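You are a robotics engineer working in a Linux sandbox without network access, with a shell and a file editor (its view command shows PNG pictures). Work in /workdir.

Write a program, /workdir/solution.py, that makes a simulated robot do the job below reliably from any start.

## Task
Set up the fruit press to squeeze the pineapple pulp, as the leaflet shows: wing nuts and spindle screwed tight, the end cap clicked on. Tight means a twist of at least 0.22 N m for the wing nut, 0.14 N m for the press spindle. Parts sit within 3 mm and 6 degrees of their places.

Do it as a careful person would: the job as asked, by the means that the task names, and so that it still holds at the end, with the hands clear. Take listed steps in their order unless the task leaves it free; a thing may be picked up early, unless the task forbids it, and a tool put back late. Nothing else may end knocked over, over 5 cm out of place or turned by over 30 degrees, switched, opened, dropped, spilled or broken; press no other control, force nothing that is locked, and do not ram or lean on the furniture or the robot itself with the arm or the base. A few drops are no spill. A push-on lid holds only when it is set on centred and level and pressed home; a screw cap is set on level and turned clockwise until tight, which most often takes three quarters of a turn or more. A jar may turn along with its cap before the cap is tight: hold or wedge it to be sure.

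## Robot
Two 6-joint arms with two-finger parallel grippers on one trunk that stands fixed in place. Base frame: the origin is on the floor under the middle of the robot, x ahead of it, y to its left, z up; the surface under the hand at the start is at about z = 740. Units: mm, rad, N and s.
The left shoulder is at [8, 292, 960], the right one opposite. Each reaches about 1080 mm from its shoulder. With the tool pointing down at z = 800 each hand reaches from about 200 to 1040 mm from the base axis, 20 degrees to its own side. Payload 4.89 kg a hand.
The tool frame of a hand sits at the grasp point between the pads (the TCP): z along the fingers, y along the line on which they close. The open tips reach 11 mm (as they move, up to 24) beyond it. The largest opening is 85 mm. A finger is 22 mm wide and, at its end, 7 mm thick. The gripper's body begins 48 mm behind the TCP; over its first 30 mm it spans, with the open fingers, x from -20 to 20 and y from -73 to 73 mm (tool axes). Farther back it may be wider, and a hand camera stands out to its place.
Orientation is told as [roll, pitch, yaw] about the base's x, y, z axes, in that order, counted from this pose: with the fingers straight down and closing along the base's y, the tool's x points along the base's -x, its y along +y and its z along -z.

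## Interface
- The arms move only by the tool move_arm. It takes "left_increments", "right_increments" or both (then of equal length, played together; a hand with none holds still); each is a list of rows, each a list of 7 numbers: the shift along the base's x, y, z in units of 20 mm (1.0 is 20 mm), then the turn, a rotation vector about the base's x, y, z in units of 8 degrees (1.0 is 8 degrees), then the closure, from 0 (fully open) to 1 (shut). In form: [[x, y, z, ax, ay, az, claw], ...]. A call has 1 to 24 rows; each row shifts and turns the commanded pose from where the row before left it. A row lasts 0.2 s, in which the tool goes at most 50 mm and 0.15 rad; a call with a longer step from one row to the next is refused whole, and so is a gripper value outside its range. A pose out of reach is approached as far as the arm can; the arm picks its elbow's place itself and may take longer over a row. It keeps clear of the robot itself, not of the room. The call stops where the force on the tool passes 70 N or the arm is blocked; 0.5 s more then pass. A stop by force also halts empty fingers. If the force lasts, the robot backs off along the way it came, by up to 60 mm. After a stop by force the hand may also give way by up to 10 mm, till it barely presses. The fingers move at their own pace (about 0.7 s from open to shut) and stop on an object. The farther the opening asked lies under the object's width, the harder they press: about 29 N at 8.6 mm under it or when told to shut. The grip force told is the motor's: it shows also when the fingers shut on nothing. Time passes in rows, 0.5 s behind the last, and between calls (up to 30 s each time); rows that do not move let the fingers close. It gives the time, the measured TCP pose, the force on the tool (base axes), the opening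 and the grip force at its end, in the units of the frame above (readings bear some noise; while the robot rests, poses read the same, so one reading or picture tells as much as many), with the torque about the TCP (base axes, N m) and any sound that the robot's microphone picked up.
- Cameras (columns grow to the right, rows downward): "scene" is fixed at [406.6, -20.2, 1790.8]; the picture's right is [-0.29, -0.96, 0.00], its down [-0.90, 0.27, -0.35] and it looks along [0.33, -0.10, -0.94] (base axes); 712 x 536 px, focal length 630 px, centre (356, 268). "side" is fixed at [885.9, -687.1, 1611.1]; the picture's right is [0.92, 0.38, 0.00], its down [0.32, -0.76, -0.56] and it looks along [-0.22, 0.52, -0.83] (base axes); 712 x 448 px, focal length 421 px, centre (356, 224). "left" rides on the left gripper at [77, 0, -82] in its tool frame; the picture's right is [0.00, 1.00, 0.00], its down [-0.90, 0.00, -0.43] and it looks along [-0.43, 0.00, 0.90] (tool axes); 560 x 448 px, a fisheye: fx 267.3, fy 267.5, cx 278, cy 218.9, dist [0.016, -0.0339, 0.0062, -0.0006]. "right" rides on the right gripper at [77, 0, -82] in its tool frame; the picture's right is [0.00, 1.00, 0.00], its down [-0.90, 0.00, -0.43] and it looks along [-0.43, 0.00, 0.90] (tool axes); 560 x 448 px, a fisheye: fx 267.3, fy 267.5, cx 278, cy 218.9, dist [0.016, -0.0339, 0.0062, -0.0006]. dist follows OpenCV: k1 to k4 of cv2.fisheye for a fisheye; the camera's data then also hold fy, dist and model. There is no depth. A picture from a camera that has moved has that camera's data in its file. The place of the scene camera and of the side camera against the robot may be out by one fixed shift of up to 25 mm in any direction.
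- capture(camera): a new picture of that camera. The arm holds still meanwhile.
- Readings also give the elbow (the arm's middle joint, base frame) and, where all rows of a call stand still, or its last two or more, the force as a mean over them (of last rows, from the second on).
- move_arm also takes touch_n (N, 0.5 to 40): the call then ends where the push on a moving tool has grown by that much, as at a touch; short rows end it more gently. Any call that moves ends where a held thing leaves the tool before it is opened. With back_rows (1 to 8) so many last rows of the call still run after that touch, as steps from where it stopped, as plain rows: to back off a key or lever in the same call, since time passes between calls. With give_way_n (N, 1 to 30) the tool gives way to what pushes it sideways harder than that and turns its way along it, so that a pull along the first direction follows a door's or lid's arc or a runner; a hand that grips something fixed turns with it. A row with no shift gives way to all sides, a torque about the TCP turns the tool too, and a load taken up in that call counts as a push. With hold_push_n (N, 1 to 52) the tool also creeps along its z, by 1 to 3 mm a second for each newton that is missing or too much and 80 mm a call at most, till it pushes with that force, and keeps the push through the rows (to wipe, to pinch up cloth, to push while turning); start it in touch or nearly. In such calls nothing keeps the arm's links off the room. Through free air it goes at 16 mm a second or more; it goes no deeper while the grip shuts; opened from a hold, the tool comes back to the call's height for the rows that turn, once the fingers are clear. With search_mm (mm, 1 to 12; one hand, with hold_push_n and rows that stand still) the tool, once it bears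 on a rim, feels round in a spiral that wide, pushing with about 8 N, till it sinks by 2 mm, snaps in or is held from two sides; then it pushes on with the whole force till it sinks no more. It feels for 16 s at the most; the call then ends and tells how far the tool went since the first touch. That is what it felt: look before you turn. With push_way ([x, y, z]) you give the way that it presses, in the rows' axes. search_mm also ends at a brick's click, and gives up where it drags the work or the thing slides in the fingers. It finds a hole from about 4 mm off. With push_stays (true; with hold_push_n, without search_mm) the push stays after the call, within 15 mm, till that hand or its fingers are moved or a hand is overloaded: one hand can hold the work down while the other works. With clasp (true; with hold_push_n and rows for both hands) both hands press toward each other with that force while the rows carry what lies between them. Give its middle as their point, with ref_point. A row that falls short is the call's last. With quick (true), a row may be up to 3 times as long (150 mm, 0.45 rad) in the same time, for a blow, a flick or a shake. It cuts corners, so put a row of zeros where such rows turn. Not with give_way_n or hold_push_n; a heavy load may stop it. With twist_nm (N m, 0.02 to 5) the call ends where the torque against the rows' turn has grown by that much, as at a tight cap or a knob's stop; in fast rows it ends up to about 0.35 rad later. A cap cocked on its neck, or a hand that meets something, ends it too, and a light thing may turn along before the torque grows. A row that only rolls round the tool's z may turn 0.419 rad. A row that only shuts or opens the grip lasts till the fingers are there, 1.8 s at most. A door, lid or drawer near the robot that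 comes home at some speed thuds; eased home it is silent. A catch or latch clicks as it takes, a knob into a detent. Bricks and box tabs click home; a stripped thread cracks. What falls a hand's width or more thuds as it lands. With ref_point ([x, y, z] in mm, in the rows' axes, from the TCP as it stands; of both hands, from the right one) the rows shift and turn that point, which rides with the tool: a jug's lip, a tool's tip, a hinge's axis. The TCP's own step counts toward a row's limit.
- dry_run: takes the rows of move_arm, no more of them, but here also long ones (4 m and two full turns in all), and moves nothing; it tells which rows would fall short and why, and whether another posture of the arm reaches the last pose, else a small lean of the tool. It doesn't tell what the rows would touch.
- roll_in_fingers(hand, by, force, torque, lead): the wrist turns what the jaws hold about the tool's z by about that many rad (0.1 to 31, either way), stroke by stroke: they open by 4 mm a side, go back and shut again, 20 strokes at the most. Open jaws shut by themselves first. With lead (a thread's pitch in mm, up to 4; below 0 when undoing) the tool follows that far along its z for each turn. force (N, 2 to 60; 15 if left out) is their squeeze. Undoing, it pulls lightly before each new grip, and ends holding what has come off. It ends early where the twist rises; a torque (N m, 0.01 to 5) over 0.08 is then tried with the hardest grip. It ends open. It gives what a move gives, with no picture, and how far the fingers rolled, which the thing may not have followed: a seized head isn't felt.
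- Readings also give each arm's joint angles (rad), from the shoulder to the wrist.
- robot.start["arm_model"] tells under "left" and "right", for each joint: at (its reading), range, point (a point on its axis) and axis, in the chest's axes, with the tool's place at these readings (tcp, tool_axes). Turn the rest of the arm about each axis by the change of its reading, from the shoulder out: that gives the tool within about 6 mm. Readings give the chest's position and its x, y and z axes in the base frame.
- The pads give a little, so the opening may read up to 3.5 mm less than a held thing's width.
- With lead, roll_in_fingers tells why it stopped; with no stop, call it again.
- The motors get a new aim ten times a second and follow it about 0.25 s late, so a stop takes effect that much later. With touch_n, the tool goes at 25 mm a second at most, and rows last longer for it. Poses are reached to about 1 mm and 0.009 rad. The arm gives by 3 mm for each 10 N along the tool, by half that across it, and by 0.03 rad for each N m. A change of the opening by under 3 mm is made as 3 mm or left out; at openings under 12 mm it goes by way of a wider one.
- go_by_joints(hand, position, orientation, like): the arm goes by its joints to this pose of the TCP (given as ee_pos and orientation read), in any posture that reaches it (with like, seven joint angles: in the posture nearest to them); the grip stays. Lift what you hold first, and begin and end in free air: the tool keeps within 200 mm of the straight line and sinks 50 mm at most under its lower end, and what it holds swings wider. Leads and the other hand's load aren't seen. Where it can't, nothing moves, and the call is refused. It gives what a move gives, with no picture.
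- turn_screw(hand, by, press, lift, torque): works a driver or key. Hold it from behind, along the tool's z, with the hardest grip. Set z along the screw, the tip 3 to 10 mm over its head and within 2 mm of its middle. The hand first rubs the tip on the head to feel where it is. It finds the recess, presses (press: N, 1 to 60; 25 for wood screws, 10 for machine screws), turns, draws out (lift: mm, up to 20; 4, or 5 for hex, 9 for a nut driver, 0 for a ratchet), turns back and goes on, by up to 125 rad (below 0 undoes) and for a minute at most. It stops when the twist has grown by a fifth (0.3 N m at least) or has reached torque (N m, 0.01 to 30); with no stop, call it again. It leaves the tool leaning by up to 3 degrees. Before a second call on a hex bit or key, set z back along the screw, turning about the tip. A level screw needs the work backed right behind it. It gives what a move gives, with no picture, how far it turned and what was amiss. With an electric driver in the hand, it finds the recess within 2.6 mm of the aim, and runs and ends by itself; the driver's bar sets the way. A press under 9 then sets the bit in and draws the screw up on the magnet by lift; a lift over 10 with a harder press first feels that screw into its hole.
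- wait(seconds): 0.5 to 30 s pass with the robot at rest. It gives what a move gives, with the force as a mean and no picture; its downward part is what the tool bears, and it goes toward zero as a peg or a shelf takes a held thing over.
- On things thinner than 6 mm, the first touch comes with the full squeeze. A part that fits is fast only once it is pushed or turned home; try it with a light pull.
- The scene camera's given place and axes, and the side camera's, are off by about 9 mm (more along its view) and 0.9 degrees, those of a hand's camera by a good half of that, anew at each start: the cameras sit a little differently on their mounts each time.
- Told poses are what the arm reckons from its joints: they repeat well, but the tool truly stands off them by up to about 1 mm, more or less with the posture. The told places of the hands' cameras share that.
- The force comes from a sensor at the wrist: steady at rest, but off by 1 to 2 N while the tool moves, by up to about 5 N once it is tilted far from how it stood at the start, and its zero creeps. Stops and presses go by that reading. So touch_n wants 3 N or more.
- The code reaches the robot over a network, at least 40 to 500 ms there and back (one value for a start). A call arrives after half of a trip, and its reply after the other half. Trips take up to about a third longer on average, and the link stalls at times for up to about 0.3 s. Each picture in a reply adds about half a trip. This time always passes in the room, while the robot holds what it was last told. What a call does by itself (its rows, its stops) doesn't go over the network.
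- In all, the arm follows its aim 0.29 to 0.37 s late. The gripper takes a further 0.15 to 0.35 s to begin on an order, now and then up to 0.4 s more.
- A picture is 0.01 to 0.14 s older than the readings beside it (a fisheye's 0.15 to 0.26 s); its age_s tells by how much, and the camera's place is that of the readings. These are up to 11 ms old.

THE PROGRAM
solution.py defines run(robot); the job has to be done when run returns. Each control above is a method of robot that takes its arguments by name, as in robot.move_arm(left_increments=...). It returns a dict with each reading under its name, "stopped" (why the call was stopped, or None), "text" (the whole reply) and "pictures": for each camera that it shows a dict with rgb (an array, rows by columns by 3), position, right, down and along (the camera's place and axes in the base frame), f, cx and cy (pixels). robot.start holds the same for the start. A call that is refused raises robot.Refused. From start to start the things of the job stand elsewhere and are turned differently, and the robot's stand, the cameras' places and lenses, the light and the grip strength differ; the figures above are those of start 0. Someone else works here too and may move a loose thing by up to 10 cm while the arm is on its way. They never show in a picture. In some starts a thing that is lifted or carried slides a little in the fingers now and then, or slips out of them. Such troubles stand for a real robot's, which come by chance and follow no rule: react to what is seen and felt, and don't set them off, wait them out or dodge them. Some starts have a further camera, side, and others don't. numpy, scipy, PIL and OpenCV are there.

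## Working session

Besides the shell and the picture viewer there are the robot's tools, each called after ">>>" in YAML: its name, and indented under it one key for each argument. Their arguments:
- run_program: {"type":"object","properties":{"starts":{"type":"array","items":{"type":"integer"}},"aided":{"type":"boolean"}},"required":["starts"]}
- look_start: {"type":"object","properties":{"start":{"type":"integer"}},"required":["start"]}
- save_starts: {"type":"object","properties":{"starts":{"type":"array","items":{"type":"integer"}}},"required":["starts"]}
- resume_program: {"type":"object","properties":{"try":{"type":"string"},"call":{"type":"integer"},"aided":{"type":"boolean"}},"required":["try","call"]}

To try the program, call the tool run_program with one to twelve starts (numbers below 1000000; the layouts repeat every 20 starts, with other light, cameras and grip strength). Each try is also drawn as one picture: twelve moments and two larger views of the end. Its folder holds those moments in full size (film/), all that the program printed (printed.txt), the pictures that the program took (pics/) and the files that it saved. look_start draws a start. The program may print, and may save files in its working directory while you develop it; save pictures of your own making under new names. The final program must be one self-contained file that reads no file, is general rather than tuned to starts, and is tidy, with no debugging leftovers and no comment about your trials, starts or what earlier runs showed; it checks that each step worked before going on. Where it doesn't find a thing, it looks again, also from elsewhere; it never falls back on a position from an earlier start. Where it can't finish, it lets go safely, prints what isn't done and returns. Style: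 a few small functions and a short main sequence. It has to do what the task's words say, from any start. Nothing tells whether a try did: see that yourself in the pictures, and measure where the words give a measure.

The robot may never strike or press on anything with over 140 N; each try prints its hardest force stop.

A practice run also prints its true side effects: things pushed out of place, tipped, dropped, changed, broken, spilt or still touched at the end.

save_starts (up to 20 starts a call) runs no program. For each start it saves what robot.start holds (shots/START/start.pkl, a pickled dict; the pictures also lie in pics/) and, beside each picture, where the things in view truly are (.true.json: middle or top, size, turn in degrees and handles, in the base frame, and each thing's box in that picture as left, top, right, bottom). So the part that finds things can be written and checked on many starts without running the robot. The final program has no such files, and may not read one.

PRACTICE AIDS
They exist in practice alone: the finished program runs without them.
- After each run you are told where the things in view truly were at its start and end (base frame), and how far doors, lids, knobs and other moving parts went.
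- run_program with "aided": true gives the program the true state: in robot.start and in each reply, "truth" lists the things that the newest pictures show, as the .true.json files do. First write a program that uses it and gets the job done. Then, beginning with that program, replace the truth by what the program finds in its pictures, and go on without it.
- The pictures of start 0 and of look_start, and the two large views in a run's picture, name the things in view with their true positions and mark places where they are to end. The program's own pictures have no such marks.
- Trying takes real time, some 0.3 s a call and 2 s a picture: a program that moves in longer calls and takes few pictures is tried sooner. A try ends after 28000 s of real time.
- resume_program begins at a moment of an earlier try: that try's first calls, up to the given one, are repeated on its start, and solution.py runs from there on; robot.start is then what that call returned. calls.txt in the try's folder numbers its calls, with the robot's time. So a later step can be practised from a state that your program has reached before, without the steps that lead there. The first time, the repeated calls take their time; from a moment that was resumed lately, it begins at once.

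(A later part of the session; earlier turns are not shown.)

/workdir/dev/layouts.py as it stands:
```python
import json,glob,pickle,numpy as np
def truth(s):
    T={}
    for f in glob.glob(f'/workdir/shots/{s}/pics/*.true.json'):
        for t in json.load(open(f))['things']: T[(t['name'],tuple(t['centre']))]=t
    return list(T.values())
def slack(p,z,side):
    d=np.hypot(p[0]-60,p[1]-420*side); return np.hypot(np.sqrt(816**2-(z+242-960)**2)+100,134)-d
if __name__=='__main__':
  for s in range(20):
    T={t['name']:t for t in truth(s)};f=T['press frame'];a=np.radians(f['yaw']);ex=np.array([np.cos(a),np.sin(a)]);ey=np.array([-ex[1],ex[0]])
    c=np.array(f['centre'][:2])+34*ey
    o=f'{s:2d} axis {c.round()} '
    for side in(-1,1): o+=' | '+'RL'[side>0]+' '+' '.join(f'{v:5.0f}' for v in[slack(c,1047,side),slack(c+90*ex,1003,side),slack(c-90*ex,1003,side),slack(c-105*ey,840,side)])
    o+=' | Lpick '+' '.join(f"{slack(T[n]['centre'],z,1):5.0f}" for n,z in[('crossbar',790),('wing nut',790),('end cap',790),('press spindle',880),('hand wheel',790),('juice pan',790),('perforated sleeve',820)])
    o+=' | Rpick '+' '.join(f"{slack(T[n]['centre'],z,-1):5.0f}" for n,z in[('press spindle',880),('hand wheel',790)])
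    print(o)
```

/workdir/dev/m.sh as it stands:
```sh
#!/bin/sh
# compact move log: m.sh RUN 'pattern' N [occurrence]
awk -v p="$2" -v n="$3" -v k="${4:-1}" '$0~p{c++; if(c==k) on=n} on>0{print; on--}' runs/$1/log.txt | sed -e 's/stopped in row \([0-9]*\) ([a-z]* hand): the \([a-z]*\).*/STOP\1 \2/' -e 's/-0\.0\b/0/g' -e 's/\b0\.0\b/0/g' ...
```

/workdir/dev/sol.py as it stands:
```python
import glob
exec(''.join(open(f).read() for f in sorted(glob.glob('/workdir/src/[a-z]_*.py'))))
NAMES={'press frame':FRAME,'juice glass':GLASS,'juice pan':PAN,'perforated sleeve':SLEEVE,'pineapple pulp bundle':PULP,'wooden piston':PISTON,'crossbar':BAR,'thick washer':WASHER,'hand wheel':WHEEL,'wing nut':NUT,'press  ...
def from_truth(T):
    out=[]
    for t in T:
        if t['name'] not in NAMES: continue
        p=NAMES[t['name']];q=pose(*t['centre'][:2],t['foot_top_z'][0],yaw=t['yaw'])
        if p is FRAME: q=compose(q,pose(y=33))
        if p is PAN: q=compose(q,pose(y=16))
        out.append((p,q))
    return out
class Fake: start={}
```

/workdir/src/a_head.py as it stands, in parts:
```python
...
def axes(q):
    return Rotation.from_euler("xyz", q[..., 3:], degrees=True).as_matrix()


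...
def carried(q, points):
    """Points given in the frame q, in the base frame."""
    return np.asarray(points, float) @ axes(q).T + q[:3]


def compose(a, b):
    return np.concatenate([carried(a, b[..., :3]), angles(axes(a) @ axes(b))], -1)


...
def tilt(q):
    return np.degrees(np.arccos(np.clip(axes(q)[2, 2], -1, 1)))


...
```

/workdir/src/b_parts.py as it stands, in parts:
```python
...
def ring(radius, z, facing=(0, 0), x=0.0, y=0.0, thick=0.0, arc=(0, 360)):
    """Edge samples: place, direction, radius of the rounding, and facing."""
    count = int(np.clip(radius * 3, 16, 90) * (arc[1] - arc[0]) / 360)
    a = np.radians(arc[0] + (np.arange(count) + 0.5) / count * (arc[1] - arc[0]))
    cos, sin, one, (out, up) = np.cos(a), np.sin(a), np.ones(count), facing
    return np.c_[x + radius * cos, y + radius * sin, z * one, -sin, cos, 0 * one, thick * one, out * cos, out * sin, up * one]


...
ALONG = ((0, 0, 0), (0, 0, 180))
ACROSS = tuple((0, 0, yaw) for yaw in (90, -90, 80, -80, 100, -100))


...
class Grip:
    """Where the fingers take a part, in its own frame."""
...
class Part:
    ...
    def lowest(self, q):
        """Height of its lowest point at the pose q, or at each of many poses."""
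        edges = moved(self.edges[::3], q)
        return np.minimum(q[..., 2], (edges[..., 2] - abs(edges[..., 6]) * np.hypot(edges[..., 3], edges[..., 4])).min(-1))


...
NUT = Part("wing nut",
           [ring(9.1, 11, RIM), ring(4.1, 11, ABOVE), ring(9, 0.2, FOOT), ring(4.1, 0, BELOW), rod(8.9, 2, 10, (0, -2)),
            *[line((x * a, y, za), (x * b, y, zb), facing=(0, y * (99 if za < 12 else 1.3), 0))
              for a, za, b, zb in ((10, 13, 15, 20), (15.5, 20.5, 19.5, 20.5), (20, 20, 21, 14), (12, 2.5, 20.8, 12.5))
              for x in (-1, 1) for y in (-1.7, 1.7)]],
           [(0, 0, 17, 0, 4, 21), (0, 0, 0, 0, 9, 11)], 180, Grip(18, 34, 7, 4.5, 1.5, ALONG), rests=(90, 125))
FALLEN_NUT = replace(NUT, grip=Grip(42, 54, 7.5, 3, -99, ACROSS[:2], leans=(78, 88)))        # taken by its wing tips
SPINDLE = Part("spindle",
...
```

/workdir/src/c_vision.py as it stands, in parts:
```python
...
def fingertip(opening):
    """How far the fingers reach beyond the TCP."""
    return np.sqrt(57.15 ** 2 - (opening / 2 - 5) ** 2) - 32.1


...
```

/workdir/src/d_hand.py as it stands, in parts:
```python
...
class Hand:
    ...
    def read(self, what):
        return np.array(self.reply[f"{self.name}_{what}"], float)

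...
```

```bash
cd /workdir && ls runs/024_start5 | head -50 | tr '\n' ' '; ls runs/024_start5/pics | head -80 | tr '\n' ' '; for s in 0 3 5 9 12 17; do echo; echo S$s; grep -A7 '== wing nut' runs/024_start$s/log.txt | grep -E '^==|touch_n=6| 1r ' | sed -e 's/stopped in row \([0-9]*\) ([a-z]* hand): the \([a-z]*\).*/STOP\1 \2/' -e 's/ t[0-9.]* [LR] / /' -e 's/d\[[^]]*\] a\[[^]]*\]//' -e 's/M\[[^]]*\]//' -e 's/ right grasp//'| awk '/^==/{printf "\n%s",substr($0,15,60)} / 1r /{if(!d[NR-2]++ && $0!~/w5[34]/) printf " |%s",substr($0,12,100)}'; done | cut -c1-190
```

```text
calls.txt e_003.pkl e_005.pkl e_007.pkl e_009.pkl e_011.pkl e_013.pkl e_015.pkl e_018.pkl e_020.pkl e_022.pkl e_024.pkl e_026.pkl e_028.pkl e_030.pkl e_045.pkl e_048.pkl e_050.pkl e_052.pkl e_057.pkl e_062.pkl e_067.pkl e_080.pkl e_082.pkl e_084.pkl e_089.pkl e_094.pkl e_099.pkl e_104.pkl e_109.pkl e_114.pkl e_127.pkl e_129.pkl e_131.pkl e_136.pkl e_141.pkl e_146.pkl e_169.pkl e_171.pkl e_173.pkl e_175.pkl e_180.pkl e_185.pkl e_190.pkl e_193.pkl e_212.pkl e_214.pkl e_216.pkl e_218.pkl e_223.pkl 000_left.json 000_left.png 000_right.json 000_right.png 000_scene.json 000_scene.png 000_side.json 000_side.png 003_left.json 003_left.png 006_left.json 006_left.png 008_left.json 008_left.png 011_left.json 011_left.png 014_left.json 014_left.png 016_left.json 016_left.png 019_left.json 019_left.png 023_right.json 023_right.png 026_right.json 026_right.png 028_right.json 028_right.png 031_right.json 031_right.png 033_right.json 033_right.png 036_right.json 036_right.png 038_right.json 038_right.png 045_right.json 045_right.png 058_right.json 058_right.png 062_right.json 062_right.png 065_right.json 065_right.png 067_right.json 067_right.png 074_right.json 074_right.png 080_right.json 080_right.png 087_right.json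 087_right.png 094_right.json 094_right.png 102_right.json 102_right.png 105_right.json 105_right.png 107_right.json 107_right.png 113_right.json 113_right.png 119_right.json 119_right.png 125_right.json 125_right.png 131_right.json 131_right.png 137_right.json 137_right.png 143_right.json 143_right.png 150_right.json 150_right.png 158_right.json 158_right.png 160_right.json 160_right.png 162_right.json 162_right.png 
S0

 [552 -419 757 93 -17 -159]:[0.0 24.3 8.3 0.0 88.0 90.0] yaw |[555.4 -407.5 782.7][-16.5 -5.1 -67.9] F[-0.6 0.5 4.9]  w29.9 g0.6
 [556 -418 757 91 -15 -164]:[0.0 22.9 8.3 0.0 88.0 90.0] yaw | [559.7 -408.3 782.4][-14.8 -2.8 -72.9] F[-0.7 -0.2 1.0]  w28.1 g0.1 STOP1 held
 [562 -417 757 89 -16 -166]:[0.0 23.5 8.3 0.0 88.0 90.0] yaw | [566.2 -407.8 781.8][-16.2 -1.1 -75.6] F[-2.3 -0.7 4.7]  w30.4 g0.3
 [574 -463 756 90 -22 -177]:[0.0 26.9 8.4 0.0 88.0 90.0] yaw | [584.7 -454.1 781.0][-22.0 -1.5 -86.9] F[-1.1 0.7 -0.4]  w29.9 g0.0
 [574 -462 756 90 -21 -178]:[0.0 26.2 8.4 0.0 88.0 90.0] yaw | [583.3 -454.2 780.7][-20.6 -1.9 -86.9] F[-1.1 0.6 0.0]  w29.9 g0.1
 [574 -462 757 89 -19 -177]:[0.0 24.9 8.4 0.0 88.0 90.0] yaw | [580.8 -453.7 780.3][-18.7 -1.3 -87.1] F[-1.3 0.1 0.2]  w32.4 g0.1 STOP1 held
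S3

 [514 -467 757 93 17 -164]:[0.0 24.1 8.3 0.0 88.0 90.0] yaw  |[504.4 -460.2 781.3][16.4 -4.3 -74.8] F[-1.2 -0.3 -1.4]  w25.9 g0.1 STOP1 held
 [515 -468 757 91 19 -166]:[0.0 25.0 8.4 0.0 88.0 90.0] yaw  | [505.7 -462.1 780.3][18.6 -2.1 -77.2] F[-1.1 -0.4 -1.1]  w30.1 g0.0
 [518 -468 756 91 11 -169]:[0.0 22.2 12.2 0.0 78.0 90.0] yaw | [512.2 -458.1 777.5][11.1 -12.5 -81.4] F[-1.3 -1.2 0.0]  w41.9 g30.6
 [509 -459 748 0 0 2]:[0.0 0.0 27.4 0.0 0.0 0.0] yaw 447 | [429.6 481.1 1079.5][0.1 0.0 0.2] F[1.0 0.9 -0.3]  w85.1 g0.1
 [572 -507 753 124 0 17]:[-0.0 20.8 11.9 0.0 -78.0 -90.0] ya | [429.7 481.1 1079.5][0.1 0.0 0.2] F[0.1 0.4 0.0]  w85.1 g0.0
 [572 -507 753 123 -1 17]:[-0.0 20.8 11.9 0.0 -78.0 -90.0] y | [429.6 481.1 1079.5][0.1 0.0 0.2] F[0.7 -0.1 0.1]  w85.1 g0.0
 [572 -507 753 122 0 17]:[-0.0 20.5 11.8 0.0 -78.0 -90.0] ya | [429.6 481.1 1079.5][0.1 0.0 0.2] F[0.2 0.1 0.1]  w85.1 g0.0
 [509 -462 748 0 0 -12]:[0.0 0.0 27.4 0.0 0.0 0.0] yaw 447 | [429.7 481.1 1079.5][0.1 0.0 0.2] F[0.7 0.7 -0.1]  w85.1 g0.0
S5

 [578 -419 757 94 17 -159]:[0.0 24.4 8.4 0.0 88.0 90.0] yaw  |[567.6 -412.0 781.6][17.0 -6.0 -70.4] F[-0.6 1.5 3.4]  w30.0 g0.0
 [577 -421 757 91 18 -158]:[0.0 24.7 8.4 0.0 88.0 90.0] yaw  | [566.7 -415.8 780.9][17.7 -3.2 -68.9] F[0.1 1.3 -0.1]  w30.0 g0.0
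 [577 -421 757 90 19 -158]:[0.0 24.9 8.4 0.0 88.0 90.0] yaw  | [566.1 -416.7 780.3][18.6 -2.0 -68.7] F[0.1 0.8 -0.6]  w30.4 g0.1
 [569 -448 748 0 0 -2]:[0.0 0.0 27.4 0.0 0.0 0.0] yaw 116 | [429.8 480.3 1079.5][-0.1 -0.3 0.3] F[0.0 0.6 -0.2]  w85.2 g0.0
 [562 -473 757 91 -17 163]:[0.0 24.3 8.3 0.0 88.0 90.0] yaw  | [571.9 -467.1 782.0][-17.1 -3.0 -105.9] F[0.1 -0.7 5.0]  w30.0 g0.6
 [566 -476 756 90 -17 162]:[0.0 24.3 8.3 0.0 88.0 90.0] yaw  | [576.9 -471.0 781.6][-16.8 -1.4 -108.2] F[0.3 -2.6 6.1]  w30.8 g0.2
 [572 -478 756 89 -17 158]:[0.0 24.2 8.3 0.0 88.0 90.0] yaw  | [581.9 -473.0 781.9][-17.4 -0.9 -111.6] F[0.4 -1.0 0.7]  w30.4 g0.0 STOP1 held
S9

 [644 -375 757 90 -19 -9]:[0.0 25.1 8.4 0.0 88.0 90.0] yaw - |[634.1 -382.5 780.4][-18.4 -1.8 81.6] F[-0.7 0.0 -0.1]  w30.4 g0.0
 [645 -375 757 89 -18 -9]:[0.0 24.8 8.4 0.0 88.0 90.0] yaw - | [636.8 -381.8 780.0][-18.5 -1.2 81.2] F[0.2 0.1 -0.2]  w30.4 g0.1
 [647 -375 758 90 -17 -7]:[0.0 23.8 8.3 0.0 88.0 90.0] yaw - | [640.7 -382.8 782.0][-16.9 -1.3 83.5] F[-0.5 -0.8 3.8]  w30.4 g0.1
 [626 -437 757 88 -19 1]:[0.0 24.8 8.4 0.0 88.0 90.0] yaw 17 | [618.4 -444.5 780.1][-18.3 -0.7 90.8] F[-1.0 -1.2 0.4]  w30.4 g0.0
 [628 -437 756 90 -19 1]:[0.0 25.3 8.4 0.0 88.0 90.0] yaw 17 | [619.2 -446.2 780.7][-19.2 -1.7 91.8] F[-1.1 -0.7 0.5]  w30.4 g0.1
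 [629 -437 756 88 -19 2]:[0.0 24.9 8.4 0.0 88.0 90.0] yaw 17 | [620.4 -444.7 780.2][-18.4 0.2 91.8] F[-1.4 -1.1 2.8]  w30.4 g0.1
S12

 [502 -366 757 93 -16 -168]:[0.0 24.0 8.3 0.0 88.0 90.0] yaw |[508.1 -355.4 782.2][-16.2 -4.5 -76.5] F[-1.7 -0.4 0.7]  w29.9 g0.6 STOP1 held
 [508 -367 756 91 -16 -169]:[0.0 23.7 8.3 0.0 88.0 90.0] yaw | [512.9 -356.7 782.7][-15.7 -2.8 -78.2] F[-1.6 1.6 10.9]  w27.5 g6.0
 [513 -366 757 91 -16 -171]:[0.0 23.8 8.3 0.0 88.0 90.0] yaw | [520.9 -356.8 781.8][-15.6 -2.4 -81.0] F[-1.6 -0.9 0.3]  w29.9 g0.1 STOP1 held
 [480 -427 761 123 -1 44]:[-0.0 21.0 12.0 0.0 -78.0 -90.0] y | [495.2 -442.4 772.0][0.6 44.8 -45.9] F[-1.4 -0.6 1.3]  w42.0 g34.0
 [500 -411 748 0 0 0]:[0.0 0.0 27.4 0.0 0.0 0.0] yaw 110 | [430.5 479.3 1079.7][0.1 0.0 0.0] F[0.1 0.4 -0.8]  w85.3 g0.1
 [515 -389 756 91 20 -12]:[0.0 25.8 8.4 0.0 88.0 90.0] yaw 1 | [522.2 -399.2 780.7][19.8 -2.6 76.9] F[-1.9 -0.6 0.8]  w29.9 g0.2
 [514 -388 756 90 17 -15]:[0.0 24.1 8.3 0.0 88.0 90.0] yaw 1 | [520.0 -398.0 779.7][17.3 -2.3 74.6] F[-1.4 -0.6 1.0]  w29.9 g0.6
 [512 -387 756 90 16 -20]:[0.0 23.3 8.3 0.0 88.0 90.0] yaw 1 | [514.9 -397.3 777.6][15.9 -2.0 70.1] F[-1.5 -0.6 1.3]  w42.0 g33.7
 [500 -415 748 0 0 3]:[0.0 0.0 27.4 0.0 0.0 0.0] yaw 110 | [430.5 479.3 1079.7][0.1 0.0 0.0] F[-0.6 0.7 -0.6]  w85.3 g0.2
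S17

 [546 -388 756 93 -22 -166]:[0.0 27.0 8.4 0.0 88.0 90.0] yaw |[553.7 -376.7 782.1][-21.8 -4.1 -74.0] F[-0.6 -0.8 0.9]  w30.4 g0.0
 [546 -389 757 91 -22 -166]:[0.0 27.0 8.4 0.0 88.0 90.0] yaw | [553.0 -377.9 781.8][-22.3 -2.5 -74.4] F[0.1 -0.9 1.1]  w30.4 g0.1
 [546 -389 756 89 -22 -166]:[0.0 27.0 8.4 0.0 88.0 90.0] yaw | [554.3 -378.3 781.7][-22.4 -0.6 -75.4] F[-0.2 -1.1 1.3]  w30.4 g0.0
 [532 -440 762 123 1 174]:[0.0 21.1 12.0 0.0 78.0 90.0] yaw  | [533.5 -418.4 773.8][1.0 -45.6 -96.3] F[0.2 -3.3 -1.4]  w42.0 g37.8
 [520 -432 748 0 0 3]:[0.0 0.0 27.4 0.0 0.0 0.0] yaw 105 | [429.8 479.1 1080.1][-0.1 0.0 0.0] F[-0.4 0.0 0.0]  w85.3 g0.1
 [587 -422 753 121 1 -36]:[0.0 20.4 11.8 0.0 78.0 90.0] yaw  | [574.7 -438.4 764.3][1.6 -42.8 52.5] F[2.4 1.6 -1.4]  w42.0 g37.2
 [521 -434 748 0 0 4]:[0.0 0.0 27.4 0.0 0.0 0.0] yaw 105 | [429.8 479.2 1080.1][-0.1 0.0 0.0] F[-0.4 0.0 -0.4]  w85.3 g0.0
```

```bash
cd /workdir && for s in 3 12 17; do echo S$s; grep -B1 -A7 'lower wing nut' runs/024_start$s/log.txt | sed -e 's/stopped in row \([0-9]*\) ([a-z]* hand): the \([a-z]*\).*/STOP\1 \2/' -e 's/ t[0-9.]* [LR] / /' -e 's/ a\[[^]]*\]//' -e 's/M\[[^]]*\]//' | grep -v -E 'capture|w85' | cut -c1-170; done; sh dev/m.sh 024_start3 'right grasp.-0.0 20.8' 6 1; cat dev/t4.py
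```

```text
S3
#139 15r d[6.4 -13.7 -19.2] -> [509.5 -471.4 801.8][-0.4 44.9 -88.9] F[2.9 0.1 -2.9]  w41.9 g30.8
   lower wing nut goal[509.1 -471.7 774.1 0.0 45.0 -88.3]
#140 3r d[-0.4 -0.3 -7.7] -> [508.9 -472.0 794.1][-0.3 44.9 -88.4] F[3.4 0.7 -2.8]  w41.9 g30.3
#141 11r d[0.2 0.3 -29.0] touch_n=4 -> [509.0 -472.1 773.3][0.2 45.2 -88.0] F[3.3 0.1 -1.9]  w41.9 g30.7 STOP9 force
   lowered wing nut True off[-0.1 -0.4 -0.8 0.2 0.2 0.3]
#142 1r d[0.0 0.0 0.0] -> [509.0 -472.1 773.3][0.2 45.2 -88.0] F[2.9 -0.1 -1.8]  w52.4 g0.0
#143 6r d[0.0 0.0 55.0] -> [509.1 -472.4 828.2][0.3 45.1 -88.0] F[3.7 0.7 -3.3]  w52.7 g0.0
== wing nut at [509 -459 748 0 0 2]: right grasp[0.0 0.0 27.4 0.0 0.0 0.0] yaw 447
#144 24r d[-0.4 13.1 108.5] -> [509.1 -458.4 937.1][0.0 -0.2 1.8] F[0.1 -0.4 0.0]  w33.7 g0.0
S12
#206 4r d[0.0 0.0 -17.8] -> [498.9 -421.7 802.2][-0.1 -45.0 89.9] F[0.9 0.4 0.9]  w42.0 g33.6
   lower wing nut goal[499.6 -421.8 774.4 0.0 -45.0 90.0]
#207 3r d[0.7 -0.1 -7.8] -> [500.0 -421.9 794.7][-0.1 -45.0 89.9] F[1.2 0.3 1.1]  w42.0 g34.1
#208 11r d[-0.4 0.1 -29.3] touch_n=4 -> [500.2 -422.0 774.7][0.0 -45.0 90.4] F[1.2 0.4 1.2]  w42.0 g34.0 STOP9 force
   lowered wing nut True off[0.6 -0.2 0.3 -0.0 0.0 0.4]
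#209 1r d[0.0 0.0 0.0] -> [500.2 -422.0 774.7][0.0 -45.0 90.4] F[1.2 0.3 1.2]  w51.9 g0.1
#210 6r d[0.0 0.0 55.0] -> [499.6 -422.3 829.9][-0.1 -45.0 90.4] F[1.1 0.7 0.6]  w51.9 g0.1
== wing nut at [500 -411 748 0 0 0]: right grasp[0.0 0.0 27.4 0.0 0.0 0.0] yaw 110
#211 24r d[-0.0 11.1 106.8] -> [499.7 -411.7 937.1][0.1 0.1 -0.2] F[-0.2 -0.6 0.0]  w33.9 g0.1
--
#327 4r d[0.0 0.0 -15.1] -> [501.0 -430.4 800.4][-0.4 55.3 -87.0] F[0.6 1.1 1.7]  w42.0 g33.3
   lower wing nut goal[500.6 -428.9 772.8 0.0 55.0 -86.6]
#328 3r d[-0.4 1.5 -7.6] -> [499.9 -428.7 792.5][0.1 54.8 -86.5] F[0.9 1.1 1.2]  w42.0 g33.8
#329 11r d[0.7 -0.2 -28.7] touch_n=4 -> [501.1 -428.9 772.3][0.1 54.8 -86.5] F[0.9 1.2 2.0]  w42.0 g33.6 STOP9 force
   lowered wing nut True off[0.5 0.0 -0.5 0.1 -0.2 0.1]
#330 1r d[0.0 0.0 0.0] -> [501.1 -428.9 772.3][0.1 54.8 -86.5] F[0.6 1.0 1.7]  w52.5 g0.0
#331 6r d[0.0 0.0 55.0] -> [500.9 -428.5 827.9][0.1 54.8 -86.5] F[1.0 1.0 1.0]  w52.5 g0.0
== wing nut at [500 -415 748 0 0 3]: right grasp[0.0 0.0 27.4 0.0 0.0 0.0] yaw 110
#332 24r d[-1.1 13.7 160.5] -> [500.1 -415.3 988.1][0.1 0.4 3.6] F[-1.0 0.1 1.1]  w33.6 g0.0
S17
#222 19r d[-12.2 -25.8 -15.6] -> [521.6 -444.1 801.6][-0.4 45.0 -87.0] F[1.4 1.6 0.3]  w42.0 g38.0
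   lower wing nut goal[521.1 -443.8 774.0 0.0 45.0 -86.6]
#223 3r d[-0.5 0.3 -7.6] -> [520.4 -444.2 794.1][0.3 45.0 -86.5] F[1.5 1.4 0.2]  w42.0 g37.9
#224 11r d[0.7 0.4 -29.1] touch_n=4 -> [521.5 -444.0 773.9][0.3 45.3 -86.4] F[1.8 1.9 2.1]  w42.0 g37.9 STOP9 force
   lowered wing nut True off[0.4 -0.2 -0.1 0.3 0.3 0.2]
#225 1r d[0.0 0.0 0.0] -> [521.5 -443.9 773.9][0.3 45.3 -85.9] F[1.5 1.8 0.8]  w51.9 g0.0
#226 6r d[0.0 0.0 55.0] -> [521.4 -444.0 829.0][0.3 45.3 -85.9] F[0.9 1.5 0.1]  w51.9 g0.1
== wing nut at [520 -432 748 0 0 3]: right grasp[0.0 0.0 27.4 0.0 0.0 0.0] yaw 105
#227 24r d[-1.0 12.4 107.7] -> [520.5 -432.4 937.7][0.3 -0.3 2.9] F[1.2 -0.4 -0.4]  w34.0 g0.2
--
#280 4r d[0.0 0.0 -14.0] -> [522.4 -444.9 801.8][0.3 44.9 -85.2] F[1.6 1.6 0.5]  w42.0 g37.3
   lower wing nut goal[522.1 -445.0 773.8 0.0 45.0 -85.6]
#281 3r d[-0.3 -0.1 -8.0] -> [522.6 -445.0 794.0][0.3 44.9 -85.2] F[2.1 1.3 0.5]  w42.0 g38.0
#282 11r d[-0.5 -0.0 -29.2] touch_n=4 -> [521.7 -445.2 773.4][0.2 45.3 -85.5] F[1.7 2.0 1.8]  w42.0 g37.7 STOP10 force
   lowered wing nut True off[-0.4 -0.2 -0.4 0.2 0.3 0.1]
#283 1r d[0.0 0.0 0.0] -> [521.6 -445.2 773.4][0.2 45.3 -85.5] F[1.4 1.7 0.4]  w51.9 g0.1
#284 6r d[0.0 0.0 55.0] -> [521.4 -444.9 828.7][0.2 45.3 -85.5] F[1.5 1.4 -0.1]  w51.9 g0.2
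== wing nut at [521 -434 748 0 0 4]: right grasp[0.0 0.0 27.4 0.0 0.0 0.0] yaw 105
#285 24r d[-0.2 10.4 108.0] -> [521.9 -434.6 936.7][-0.1 0.1 3.9] F[1.4 -0.4 0.0]  w34.0 g0.1
== wing nut at [572 -507 753 124 0 17]: right grasp[0 20.8 11.9 0 -78.0 -90.0] yaw 182
#188 24r d[3.2 -8.5 220.0] a[-10.3 15.1 -122.1][577.9 -524.2 1040.6][-0.2 21.7 -27.4] F[2.4 -0.5 -0.4] M[0.11 0.33 0.04] w54.0 g0.1
#189 17r d[1.2 -3.2 -218.4] a[21.7 10.1 -45.6][578.4 -526.8 821.5][-0.6 46.5 -73.3] F[4.0 -0.3 -2.0] M[0.29 0.49 0.36] w54.0 g0.0
#190 2r d[0.4 -1.2 -23.9] a[-0.2 -0.1 -0.1][578.8 -528.5 797.9][-0.4 46.2 -73.1] F[3.5 -0.1 -1.7] M[0.25 0.43 0.31] w54.0 g0.1
#191 8r d[-0.2 0.5 -34.3] a[0.1 0.1 -0.1] touch_n=6[578.9 -528.2 779.8][-0.3 46.2 -73.0] F[4.6 0.4 -1.1] M[0.25 0.51 0.43] w54.0 g0.5 STOP6 force
WHY the fingers met something on the way to the wing nut  TRUE[574.0 -516.0 734.0 18.0] top761.0 tilt125
from data import *
from layouts import truth
from multiprocessing import Pool
import sol
def one(s):
    T=[Thing(p,q,p is FRAME) for p,q in from_truth(truth(s))];b=Bench(Fake);b.things=T;o='';rng=np.random.default_rng(s)
    for st in STEPS[:8]:
        t=b.first(st.part,False);t.q=b.seat(st);t.fitted=True
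    t=b.first(NUT,False);n=0
    for k in range(12):
        while True:
            xy=t.home[:2]+rng.normal(0,18,2);roll=rng.choice([90,126,126]);q=compose(pose(*xy,0,roll,rng.uniform(-12,12)*(roll==90),rng.uniform(0,360)),-NUT.middle)
            board=b.first(BOARD,False);q[2]+=(748 if outside(obstacles([(BOARD,board.q)]),*xy)[0]<0 else 740)-NUT.lowest(q)
            B=b.blocks(t);B=B[B[:,8]>749];P=moved(NUT.edges,q)
            if outside(B,P[:,:1],P[:,1:2]).min()>0: break
        t.q=q;st=way_home(t)
        try: h,g,y=choose_grasp(b.hands,st,q,st.seat,b.blocks(t));o+=f' {roll}:{tilt(compose(q,g)):.0f}/{tilt(compose(np.r_[st.seat[:5],y],g)):.0f}';n+=1
        except Trouble: o+=f' {roll}:--'
    return f'{s:2d} {n:2d}{o}'
if __name__=='__main__':
    for o in Pool(2).imap(one,range(0,20,2)): print(o,flush=True)
```

```bash
cd /workdir && export OMP_NUM_THREADS=1 && cat dev/ed.py && python3 - <<'E'
import re
p='src/b_parts.py';s=open(p).read()
a='''FALLEN_NUT = replace(NUT, grip=Grip(42, 54, 7.5, 3, -99, ACROSS[:2], leans=(78, 88)))        # taken by its wing tips'''
b='''FALLEN_NUT = replace(NUT, grip=Grip(42, 54, 7.5, 8, -99, WING_TIPS, leans=(78, 88)))'''
assert a in s;s=s.replace(a,b)
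a='''ACROSS = tuple((0, 0, yaw) for yaw in (90, -90, 80, -80, 100, -100))
'''
b=a+'''WING_TIPS = tuple((0, 0, yaw) for yaw in (90, -90, 73, -73, 107, -107))     # a fallen nut may rest on one wing
'''
assert a in s;s=s.replace(a,b);open(p,'w').write(s)
E
cd dev && python3 - <<'E'
s=open('t4.py').read()
s=s.replace("rng.uniform(-12,12)*(roll==90)","rng.choice([-18,18])*(roll==90)").replace("rng.choice([90,126,126])","rng.choice([90,90,126])")
s=s.replace("o+=f' {roll}:{tilt(compose(q,g)):.0f}/","o+=f' {roll}:r{np.degrees(np.arcsin(axes(compose(q,g))[2,1])):.0f}z{carried(compose(q,g),(0,0,-fingertip(42)))[2]-NUT.lowest(q):.0f}t{tilt(compose(q,g)):.0f}/").replace("range(12)","range(8)")
open('t4.py','w').write(s)
E
timeout 500 python3 t4.py
```

```text
def sub(f,a,b,n=1):
    s=open(f).read();assert s.count(a)>=1,(f,a);assert n==0 or s.count(a)==n,(f,a,s.count(a));open(f,'w').write(s.replace(a,b))
def cut(f,a,b,new):
    s=open(f).read();i=s.index(a);j=s.index(b,i) if b else len(s);open(f,'w').write(s[:i]+new+s[j:])
A,B,C,D,E,F,G=[f'/workdir/src/{n}.py' for n in('a_head','b_parts','c_vision','d_hand','e_plan','f_bench','g_steps')]
 0  8 90:r-1z3t12/47 90:r1z3t12/47 90:r-1z3t12/47 126:r0z7t38/55 90:r-1z3t12/47 90:r1z3t12/47 90:r1z3t12/47 126:r0z7t38/55
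 2  7 90:r-1z3t12/47 126:r-0z7t38/55 90:r-1z3t12/47 126:r0z7t38/55 90:r1z3t12/47 126:-- 90:r-1z3t12/47 90:r-1z3t12/47
 4  8 126:r0z7t38/55 90:r-1z3t12/47 90:r1z3t12/47 126:r0z7t38/55 90:r-1z3t12/47 90:r-1z3t12/47 126:r0z7t38/55 90:r-1z3t12/47
 6  8 90:r-1z3t12/47 90:r-1z3t12/47 90:r1z3t12/47 90:r1z3t12/47 126:r0z7t38/55 90:r-1z3t12/47 90:r-1z3t12/47 90:r-1z3t12/47
 8  6 90:r1z3t12/47 126:-- 90:r1z3t12/47 126:r0z7t38/55 90:r1z3t12/47 90:r-1z3t12/47 126:-- 90:r1z3t12/47
```

```bash
cd /workdir && export OMP_NUM_THREADS=1 && sed -i 's/Grip(42, 54, 7.5, 8, -99, WING_TIPS/Grip(42, 54, 7.5, 6.5, -99, WING_TIPS/' src/b_parts.py && cd dev && sed -i 's/range(0,20,2)/(2,8)/' t4.py && timeout 200 python3 t4.py; cd .. && ./build.sh && python3 -c "import solution" && wc -l solution.py && awk 'length>130' solution.py | wc -l && cp solution.py dev/solution_025.py && rm -rf dev/src_025 && cp -r src dev/src_025
```

```text
 2  7 90:r-1z3t12/47 126:r-0z7t38/55 90:r-1z3t12/47 126:r0z7t38/55 90:r1z3t12/47 126:-- 90:r-1z3t12/47 90:r-1z3t12/47
 8  7 90:r1z3t12/47 126:-- 90:r1z3t12/47 126:r0z7t38/55 90:r1z3t12/47 90:r-1z3t12/47 126:r0z7t38/55 90:r1z3t12/47
1271 solution.py
1
```

```bash
cd /workdir && awk 'length>130{print FILENAME": "length": "$0}' src/*.py; cat src/c_vision.py
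```

```text
src/b_parts.py: 133: PISTON = Part("piston", [ring(35.3, 7.5, RIM), ring(12.5, 45.3, RIM), rod(13, 12, 42), ring(35.3, 0.3, FOOT), ring(12.6, 8.2, NEAR)],
# ---------------------------------------------------------------- seeing

def fingertip(opening):
    """How far the fingers reach beyond the TCP."""
    return np.sqrt(57.15 ** 2 - (opening / 2 - 5) ** 2) - 32.1


def corners(xs, ys, zs):
    return np.array([(x, y, z) for x in xs for y in ys for z in zs], float)


class View:
    """A picture from a hand camera, with what the fingers hide masked out."""

    def __init__(self, picture, hand, q, opening):
        self.picture, self.hand, self.q = picture, hand, q
        self.blocks = obstacles([])
        self.rgb = picture["rgb"].astype(np.float32)
        self.told = Rotation.from_matrix(np.array([picture[way] for way in ("right", "down", "along")]).T).as_matrix()
        rows, columns = np.indices(self.rgb.shape[:2])
        self.free = (np.hypot(columns - picture["cx"], rows - picture["cy"]) < 272).astype(np.uint8)
        self.free[:3] = self.free[362:] = 0
        y, z = opening / 2, -fingertip(opening)
        for side in (-1, 1):
            self.hide(carried(q, corners((-12, 12), (side * (y - 1), side * (y + 14)), (z - 1, z + 40))))
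            self.hide(carried(q, np.vstack([corners((-19, 19), (side * (y - 1), side * (y + 34)), (z + 38,)),
                                            corners((-21, 21), (side * 5, side * 76), (70,))])))

    def hide(self, points):
        cv2.fillConvexPoly(self.free, cv2.convexHull(np.round(self.project(points)).astype(np.int32)), 0)

    def discount(self, edges):
        """Masks out edges that are accounted for."""
        _, pixels, along, facing = self.meet(edges)
        strokes = np.stack([pixels - 2 * along, pixels + 2 * along], 1)[facing]
        cv2.polylines(self.free, np.round(strokes).astype(np.int32), False, 0, 2)

    @property
    def eye(self):
        return carried(self.q, CAMERA) + self.told @ self.hand.mount[:3]

    def project(self, points):
        v = (points - self.eye) @ (self.told @ axes(self.hand.mount))
        off_axis = np.hypot(v[..., 0], v[..., 1]) + 1e-9
        angle = np.arctan2(off_axis, v[..., 2])
        bent = angle * np.polyval([*self.picture["dist"][::-1], 1], np.minimum(angle, 1.4) ** 2)
        focal = self.picture["f"], self.picture["fy"]
        return v[..., :2] * (bent / off_axis)[..., None] * focal + (self.picture["cx"], self.picture["cy"])

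    def outline(self, edges):
        """Where the edges lie in space, with round things' outlines as this camera sees them."""
        aside = np.cross(edges[..., 3:6], self.eye - edges[..., :3])
        return edges[..., :3] + aside * edges[..., 6:7] / (np.linalg.norm(aside, axis=-1, keepdims=True) + 1e-9)

    def meet(self, edges):
        """For each edge sample: its point, its pixel, its direction in the picture, and whether it faces the camera."""
        points = self.outline(edges)
        pixels = self.project(points)
        along = self.project(points + 0.1 * edges[..., 3:6]) - pixels
        along /= np.linalg.norm(along, axis=-1, keepdims=True) + 1e-9
        sight = self.eye - points
        return points, pixels, along, (edges[..., 7:] * sight).sum(-1) > -np.linalg.norm(sight, axis=-1)

    def covered(self, points):
        """Which of the points have a block in front of them. Wide round blocks are open at the top."""
        (x, y, z), (radius, foot, top) = points.T[:, :, None], self.blocks.T[6:]
        way = np.clip((np.linspace(foot, top, 8)[:, None] - z) / (self.eye[2] - z), 0, 1)
        crossed = outside(self.blocks, x + way * (self.eye[0] - x), y + way * (self.eye[1] - y)) < 1
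        gap = outside(self.blocks, x, y)
        behind = np.where((gap > 2.5) | (z < foot - 1), crossed.any(0), (gap < -2.5) & (radius > 30) & ~crossed[-1])
        return (behind & (z < top - 1)).any(1)

    def sample(self, image, pixels):
        return cv2.remap(image, pixels.astype(np.float32), None, cv2.INTER_LINEAR)


def directions(image):
    """Each pixel's edge direction as a complex number of twice its angle, of size 1 at a clear edge."""
    image = cv2.GaussianBlur(image, (0, 0), 0.7)
    doubled = -(((cv2.Sobel(image, -1, 1, 0) + 1j * cv2.Sobel(image, -1, 0, 1)) / 8) ** 2).sum(2)
    return doubled / (abs(doubled) + 40)


def rate(views, edges, poses):
    """How well the edges lie on the pictures' edges, for each of many poses."""
    edges = edges[::len(edges) // 100 + 1]
    fields = [np.dstack([field.real, field.imag]) for field in (directions(view.rgb) for view in views)]
    scores = []
    for batch in np.array_split(poses, len(poses) // 2000 + 1):
        placed, total, count = moved(edges, batch), 0, 0
        for view, field in zip(views, fields):
            _, pixels, along, facing = view.meet(placed)
            seen = view.sample(view.free, pixels) * facing
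            (x, y), (real, imag) = along.T, view.sample(field, pixels).T
            total, count = total + (seen * (real * (x * x - y * y) + imag * 2 * x * y).T).sum(1), count + seen.sum(1)
        scores.append(total / np.maximum(count, 0.4 * len(edges) * len(views)))
    return np.concatenate(scores)


def grain(views, xs, ys, z):
    """Edge directions on a level plane, as a mean over the views."""
    plane = np.dstack([*np.meshgrid(xs, ys), np.full((len(ys), len(xs)), z)])
    total, weights = 0, 0.3
    for view in views:
        pixels = view.project(plane)
        steep = (view.eye[2] - z) / np.linalg.norm(plane - view.eye, axis=2)
        weight = cv2.erode(view.sample(view.free, pixels), np.ones((3, 3))) * np.clip(4 * steep - 2, 0, 1)
        total, weights = total + weight * directions(view.sample(view.rgb, pixels)), weights + weight
    return total / weights


def search(views, part, near, spread, cell, turns, count=1):
    """The best places for the part within spread of near, each with the best of the turns, best first."""
    edges = moved(part.edges[::len(part.edges) // 120 + 1], turns)
    edges[..., :3] += edges[..., 6:7] * np.cross(edges[..., 3:6], (0, 0, 1))
    pad, half = int(abs(edges[..., :2]).max() / cell) + 2, (np.array(spread) / cell).astype(int)
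    xs, ys = (near[i] + cell * np.arange(-half[i] - pad, half[i] + pad + 1) for i in (0, 1))
    level = cache(lambda z: grain(views, xs, ys, near[2] + z * cell))
    match = cache(lambda z, way: (level(z) * np.exp(-1j * way * np.pi / 6)).real.astype(np.float32))
    (columns, rows), best, which = 2 * half + 1, -1, 0
    for i, turned in enumerate(edges):
        flat = turned[abs(turned[:, 5]) < 0.8]
        cells = np.round(flat[:, :3] / cell).astype(int) + (pad, pad, 0)
        ways = np.round(np.arctan2(flat[:, 4], flat[:, 3]) * 12 / np.pi).astype(int) % 12
        score = sum(match(z, way)[y:y + rows, x:x + columns] for (x, y, z), way in zip(cells.tolist(), ways.tolist()))
        score /= np.sqrt(len(flat) * len(turned))
        best, which = np.maximum(best, score), np.where(score > best, i, which)
    x, y = np.meshgrid(xs[pad:-pad], ys[pad:-pad])
    found = []
    for _ in range(count):
        at = np.unravel_index(best.argmax(), best.shape)
        found.append((best[at], turns[which[at]] + pose(x[at], y[at], near[2])))
        best[np.hypot(x - x[at], y - y[at]) < max(part.size / 2, 10)] = -1
    return found


def spins(yaws):
    return np.array([pose(yaw=yaw) for yaw in yaws])


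def trace(view, edges, width):
    """For each edge sample, the picture's edge within width pixels: place, normal, seen at all, found."""
    points, pixels, along, facing = view.meet(edges)
    normal = np.c_[along[:, 1], -along[:, 0]]
    steps = np.arange(-width - 0.75, width + 0.76, 0.25)
    across = pixels[:, None] + normal[:, None] * steps[:, None]
    before, middle, after = (view.sample(view.rgb, across + k * along[:, None]) for k in (-1, 0, 1))
    profile = (before + middle + after) / 3
    slope = np.linalg.norm(profile[:, 4:] - profile[:, :-4], axis=2)
    lengthwise = np.linalg.norm(after - before, axis=2)[:, 3:-3] / 2
    left, here, right, steps = slope[:, :-2], slope[:, 1:-1], slope[:, 2:], steps[3:-3]
    peak = (here > left) & (here >= right) & (here > 5) & (here > 1.5 * lengthwise)
    merit = peak * np.sqrt(np.minimum(here, 50)) * np.exp(-0.5 * (steps / width) ** 2)
    at = np.arange(len(edges)), merit.argmax(1)
    shift = steps[at[1]] + 0.125 * (left[at] - right[at]) / np.minimum(left[at] - 2 * here[at] + right[at], -1e-6) * peak[at]
    glare = (profile.mean(2).min(1) > 235) & ~peak[at]
    seen = (view.sample(view.free, across).min(1) > 0) & facing & ~glare & ~view.covered(points)
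    return pixels + normal * shift[:, None], normal, seen, seen & peak[at]


def misfits(views, edges, traces):
    return np.concatenate([((view.project(view.outline(edges)) - pixels) * normal).sum(1)[found]
                           for view, (pixels, normal, _, found) in zip(views, traces)])


def refine(views, edges, q, leeway, widths=(4, 2.5, 1.5, 1.5)):
    """Fits the edges to the views, from the pose q. Gives the pose and the share of edges that agree.

    The leeway tells how far q may be off, along and about its own axes.
    """
    spans = np.diag(leeway)[np.flatnonzero(leeway)]
    x = np.zeros(len(spans))

    def placed(x):
        return moved(edges, compose(q, x @ spans))

    for width in widths:
        traces = [trace(view, placed(x), width) for view in views]
        fit = least_squares(lambda x: np.r_[misfits(views, placed(x), traces), 0.3 * x], x,
                            loss="cauchy", f_scale=width / 4, max_nfev=12)
        x = fit.x
    seen = sum(t[2].sum() for t in traces)
    return compose(q, x @ spans), (abs(fit.fun[:-len(x)]) < 0.8).sum() / max(seen, 0.3 * len(edges))


def explore(views, edges, q, spread):
    """Like refine, for a pose that may be further off than the edges lie apart. The nearer of equal fits wins."""
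    random, spread = np.random.default_rng(0), np.array(spread)
    tried = random.normal(0, 0.5, (4000, 6))
    for size in (0.15, 0.06, 0):
        best = tried[np.argsort(-rate(views, edges, compose(q, tried * spread)))[:24]]
        tried = np.repeat(best, 50, 0) + random.normal(0, size, (1200, 6))
    fits = [refine(views, edges, compose(q, x * spread), spread / 3, (2.5, 1.5, 1.5)) for x in (np.zeros(6), *best[::8])]
    return max(fits, key=lambda fit: fit[1] - 0.015 * np.linalg.norm(fit[0][:3] - q[:3]))


def sightings(views, part, near, spread, turn=180):
    """Where the part may stand within spread mm and turn degrees of near: merit, pose and share for each."""
    spread = np.broadcast_to(spread, 2)
    cell = float(np.clip(max(part.size / 80, spread.max() / 100), 1, 2))
    turn = min(turn, part.period / 2)
    yaws = near[5] + np.linspace(-turn, turn, 2 * int(np.radians(turn) * part.size / cell / 2 + 0.9) + 1)
    places = search(views, part, near, spread, cell, spins(yaws), 4)
    if spread.max() < 20:
        places = [places[0], (places[0][0], near)]
    fits = [refine(views, part.edges, q, (3, 3, 0, 0, 0, 3 * (part.period > 0))) for _, q in places]
    return [(score + share, q, share) for (score, _), (q, share) in zip(places, fits)]


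def tumbles(part, floors):
    """Ways in which the part may lean or lie on the floors, with its middle over the origin, in groups of like ones."""
    random, count = np.random.default_rng(0), 6000 if part.period else 2400
    way = np.linspace(0, 720, count)
    slope = np.where(way < 360, random.uniform(0, 50, count), random.normal(random.choice(part.rests, count), 5))
    spin = np.where(way < 360, random.uniform(0, 360, count), 0)
    turns = Rotation.from_euler("zxz", np.c_[spin, slope, way], degrees=True).as_matrix()
    poses = np.c_[-turns @ part.middle[:3], angles(turns)]
    poses[:, 2] += random.choice(floors, count) - part.lowest(poses)
    return np.split(poses, 8)[:4 if part.flat else 8]


def sightings_askew(views, part, near, spread, floors):
    """Like sightings, for a part that does not stand upright."""
    spread = np.broadcast_to(spread, 2)
    cell = float(np.clip(max(part.size / 15, spread.max() / 100), 1.5, 4))
    places = [place for turns in tumbles(part, floors) for place in search(views, part, pose(*near[:2]), spread, cell, turns)]
    edges, turn = moved(part.edges, -part.middle), 400 / part.span
    fits = [explore(views, edges, compose(q, part.middle), (5, 5, 8, turn, turn, 25 * (part.period > 0))) for _, q in places]
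    return [(score + share, compose(q, -part.middle), share) for (score, _), (q, share) in zip(places, fits)]


def locate(views, part, near, spread, turn=180, least=0.5):
    """The pose of the part within spread mm and turn degrees of near, or None."""
    _, q, share = max(sightings(views, part, near, spread, turn), key=lambda sighting: sighting[0])
    return q if share >= least else None


def calibrate(hand, views, frame):
    """Finds how the hand's camera sits on its mount from views of the frame. Gives the frame's pose."""
    edges, leeway = FRAME.edges, np.array([8, 8, 8, 1, 1, 1])
    guesses = [search([view], FRAME, frame, (20, 20), 2.5, spins(frame[5] + np.arange(-3, 4, 1.5)))[0][1] for view in views]
    guesses = [refine([view], edges, q, (5, 5, 5, 0, 0, 2))[0] for view, q in zip(views, guesses)]
    traces = [trace(view, moved(edges, q), 2) for view, q in zip(views, guesses)]

    def residuals(x):
        hand.mount = x[:6] * leeway
        return np.r_[misfits(views, moved(edges, frame + pose(x[6], x[7], yaw=x[8])), traces), 0.3 * x[:6]]

    x = np.r_[hand.mount / leeway, 0, 0, 0]
    for width in (4, 2.5, 2, 1.5, 1.5):
        x = least_squares(residuals, x, loss="cauchy", f_scale=width / 4, max_nfev=15).x
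        residuals(x)
        found = frame + pose(x[6], x[7], yaw=x[8])
        traces = [trace(view, moved(edges, found), min(width, 2.5)) for view in views]
    return found
```

```bash
cd /workdir && python3 - <<'E'
p='src/b_parts.py';s=open(p).read()
a='PISTON = Part("piston", [ring(35.3'
b='PISTON = Part("piston",\n              [ring(35.3'
assert a in s;open(p,'w').write(s.replace(a,b))
E
./build.sh && python3 -c "import solution" && cp solution.py dev/solution_025.py && rm -rf dev/src_025 && cp -r src dev/src_025 && grep -c -i -E 'development|_LOG|pickle' solution.py
```

```text
0
```

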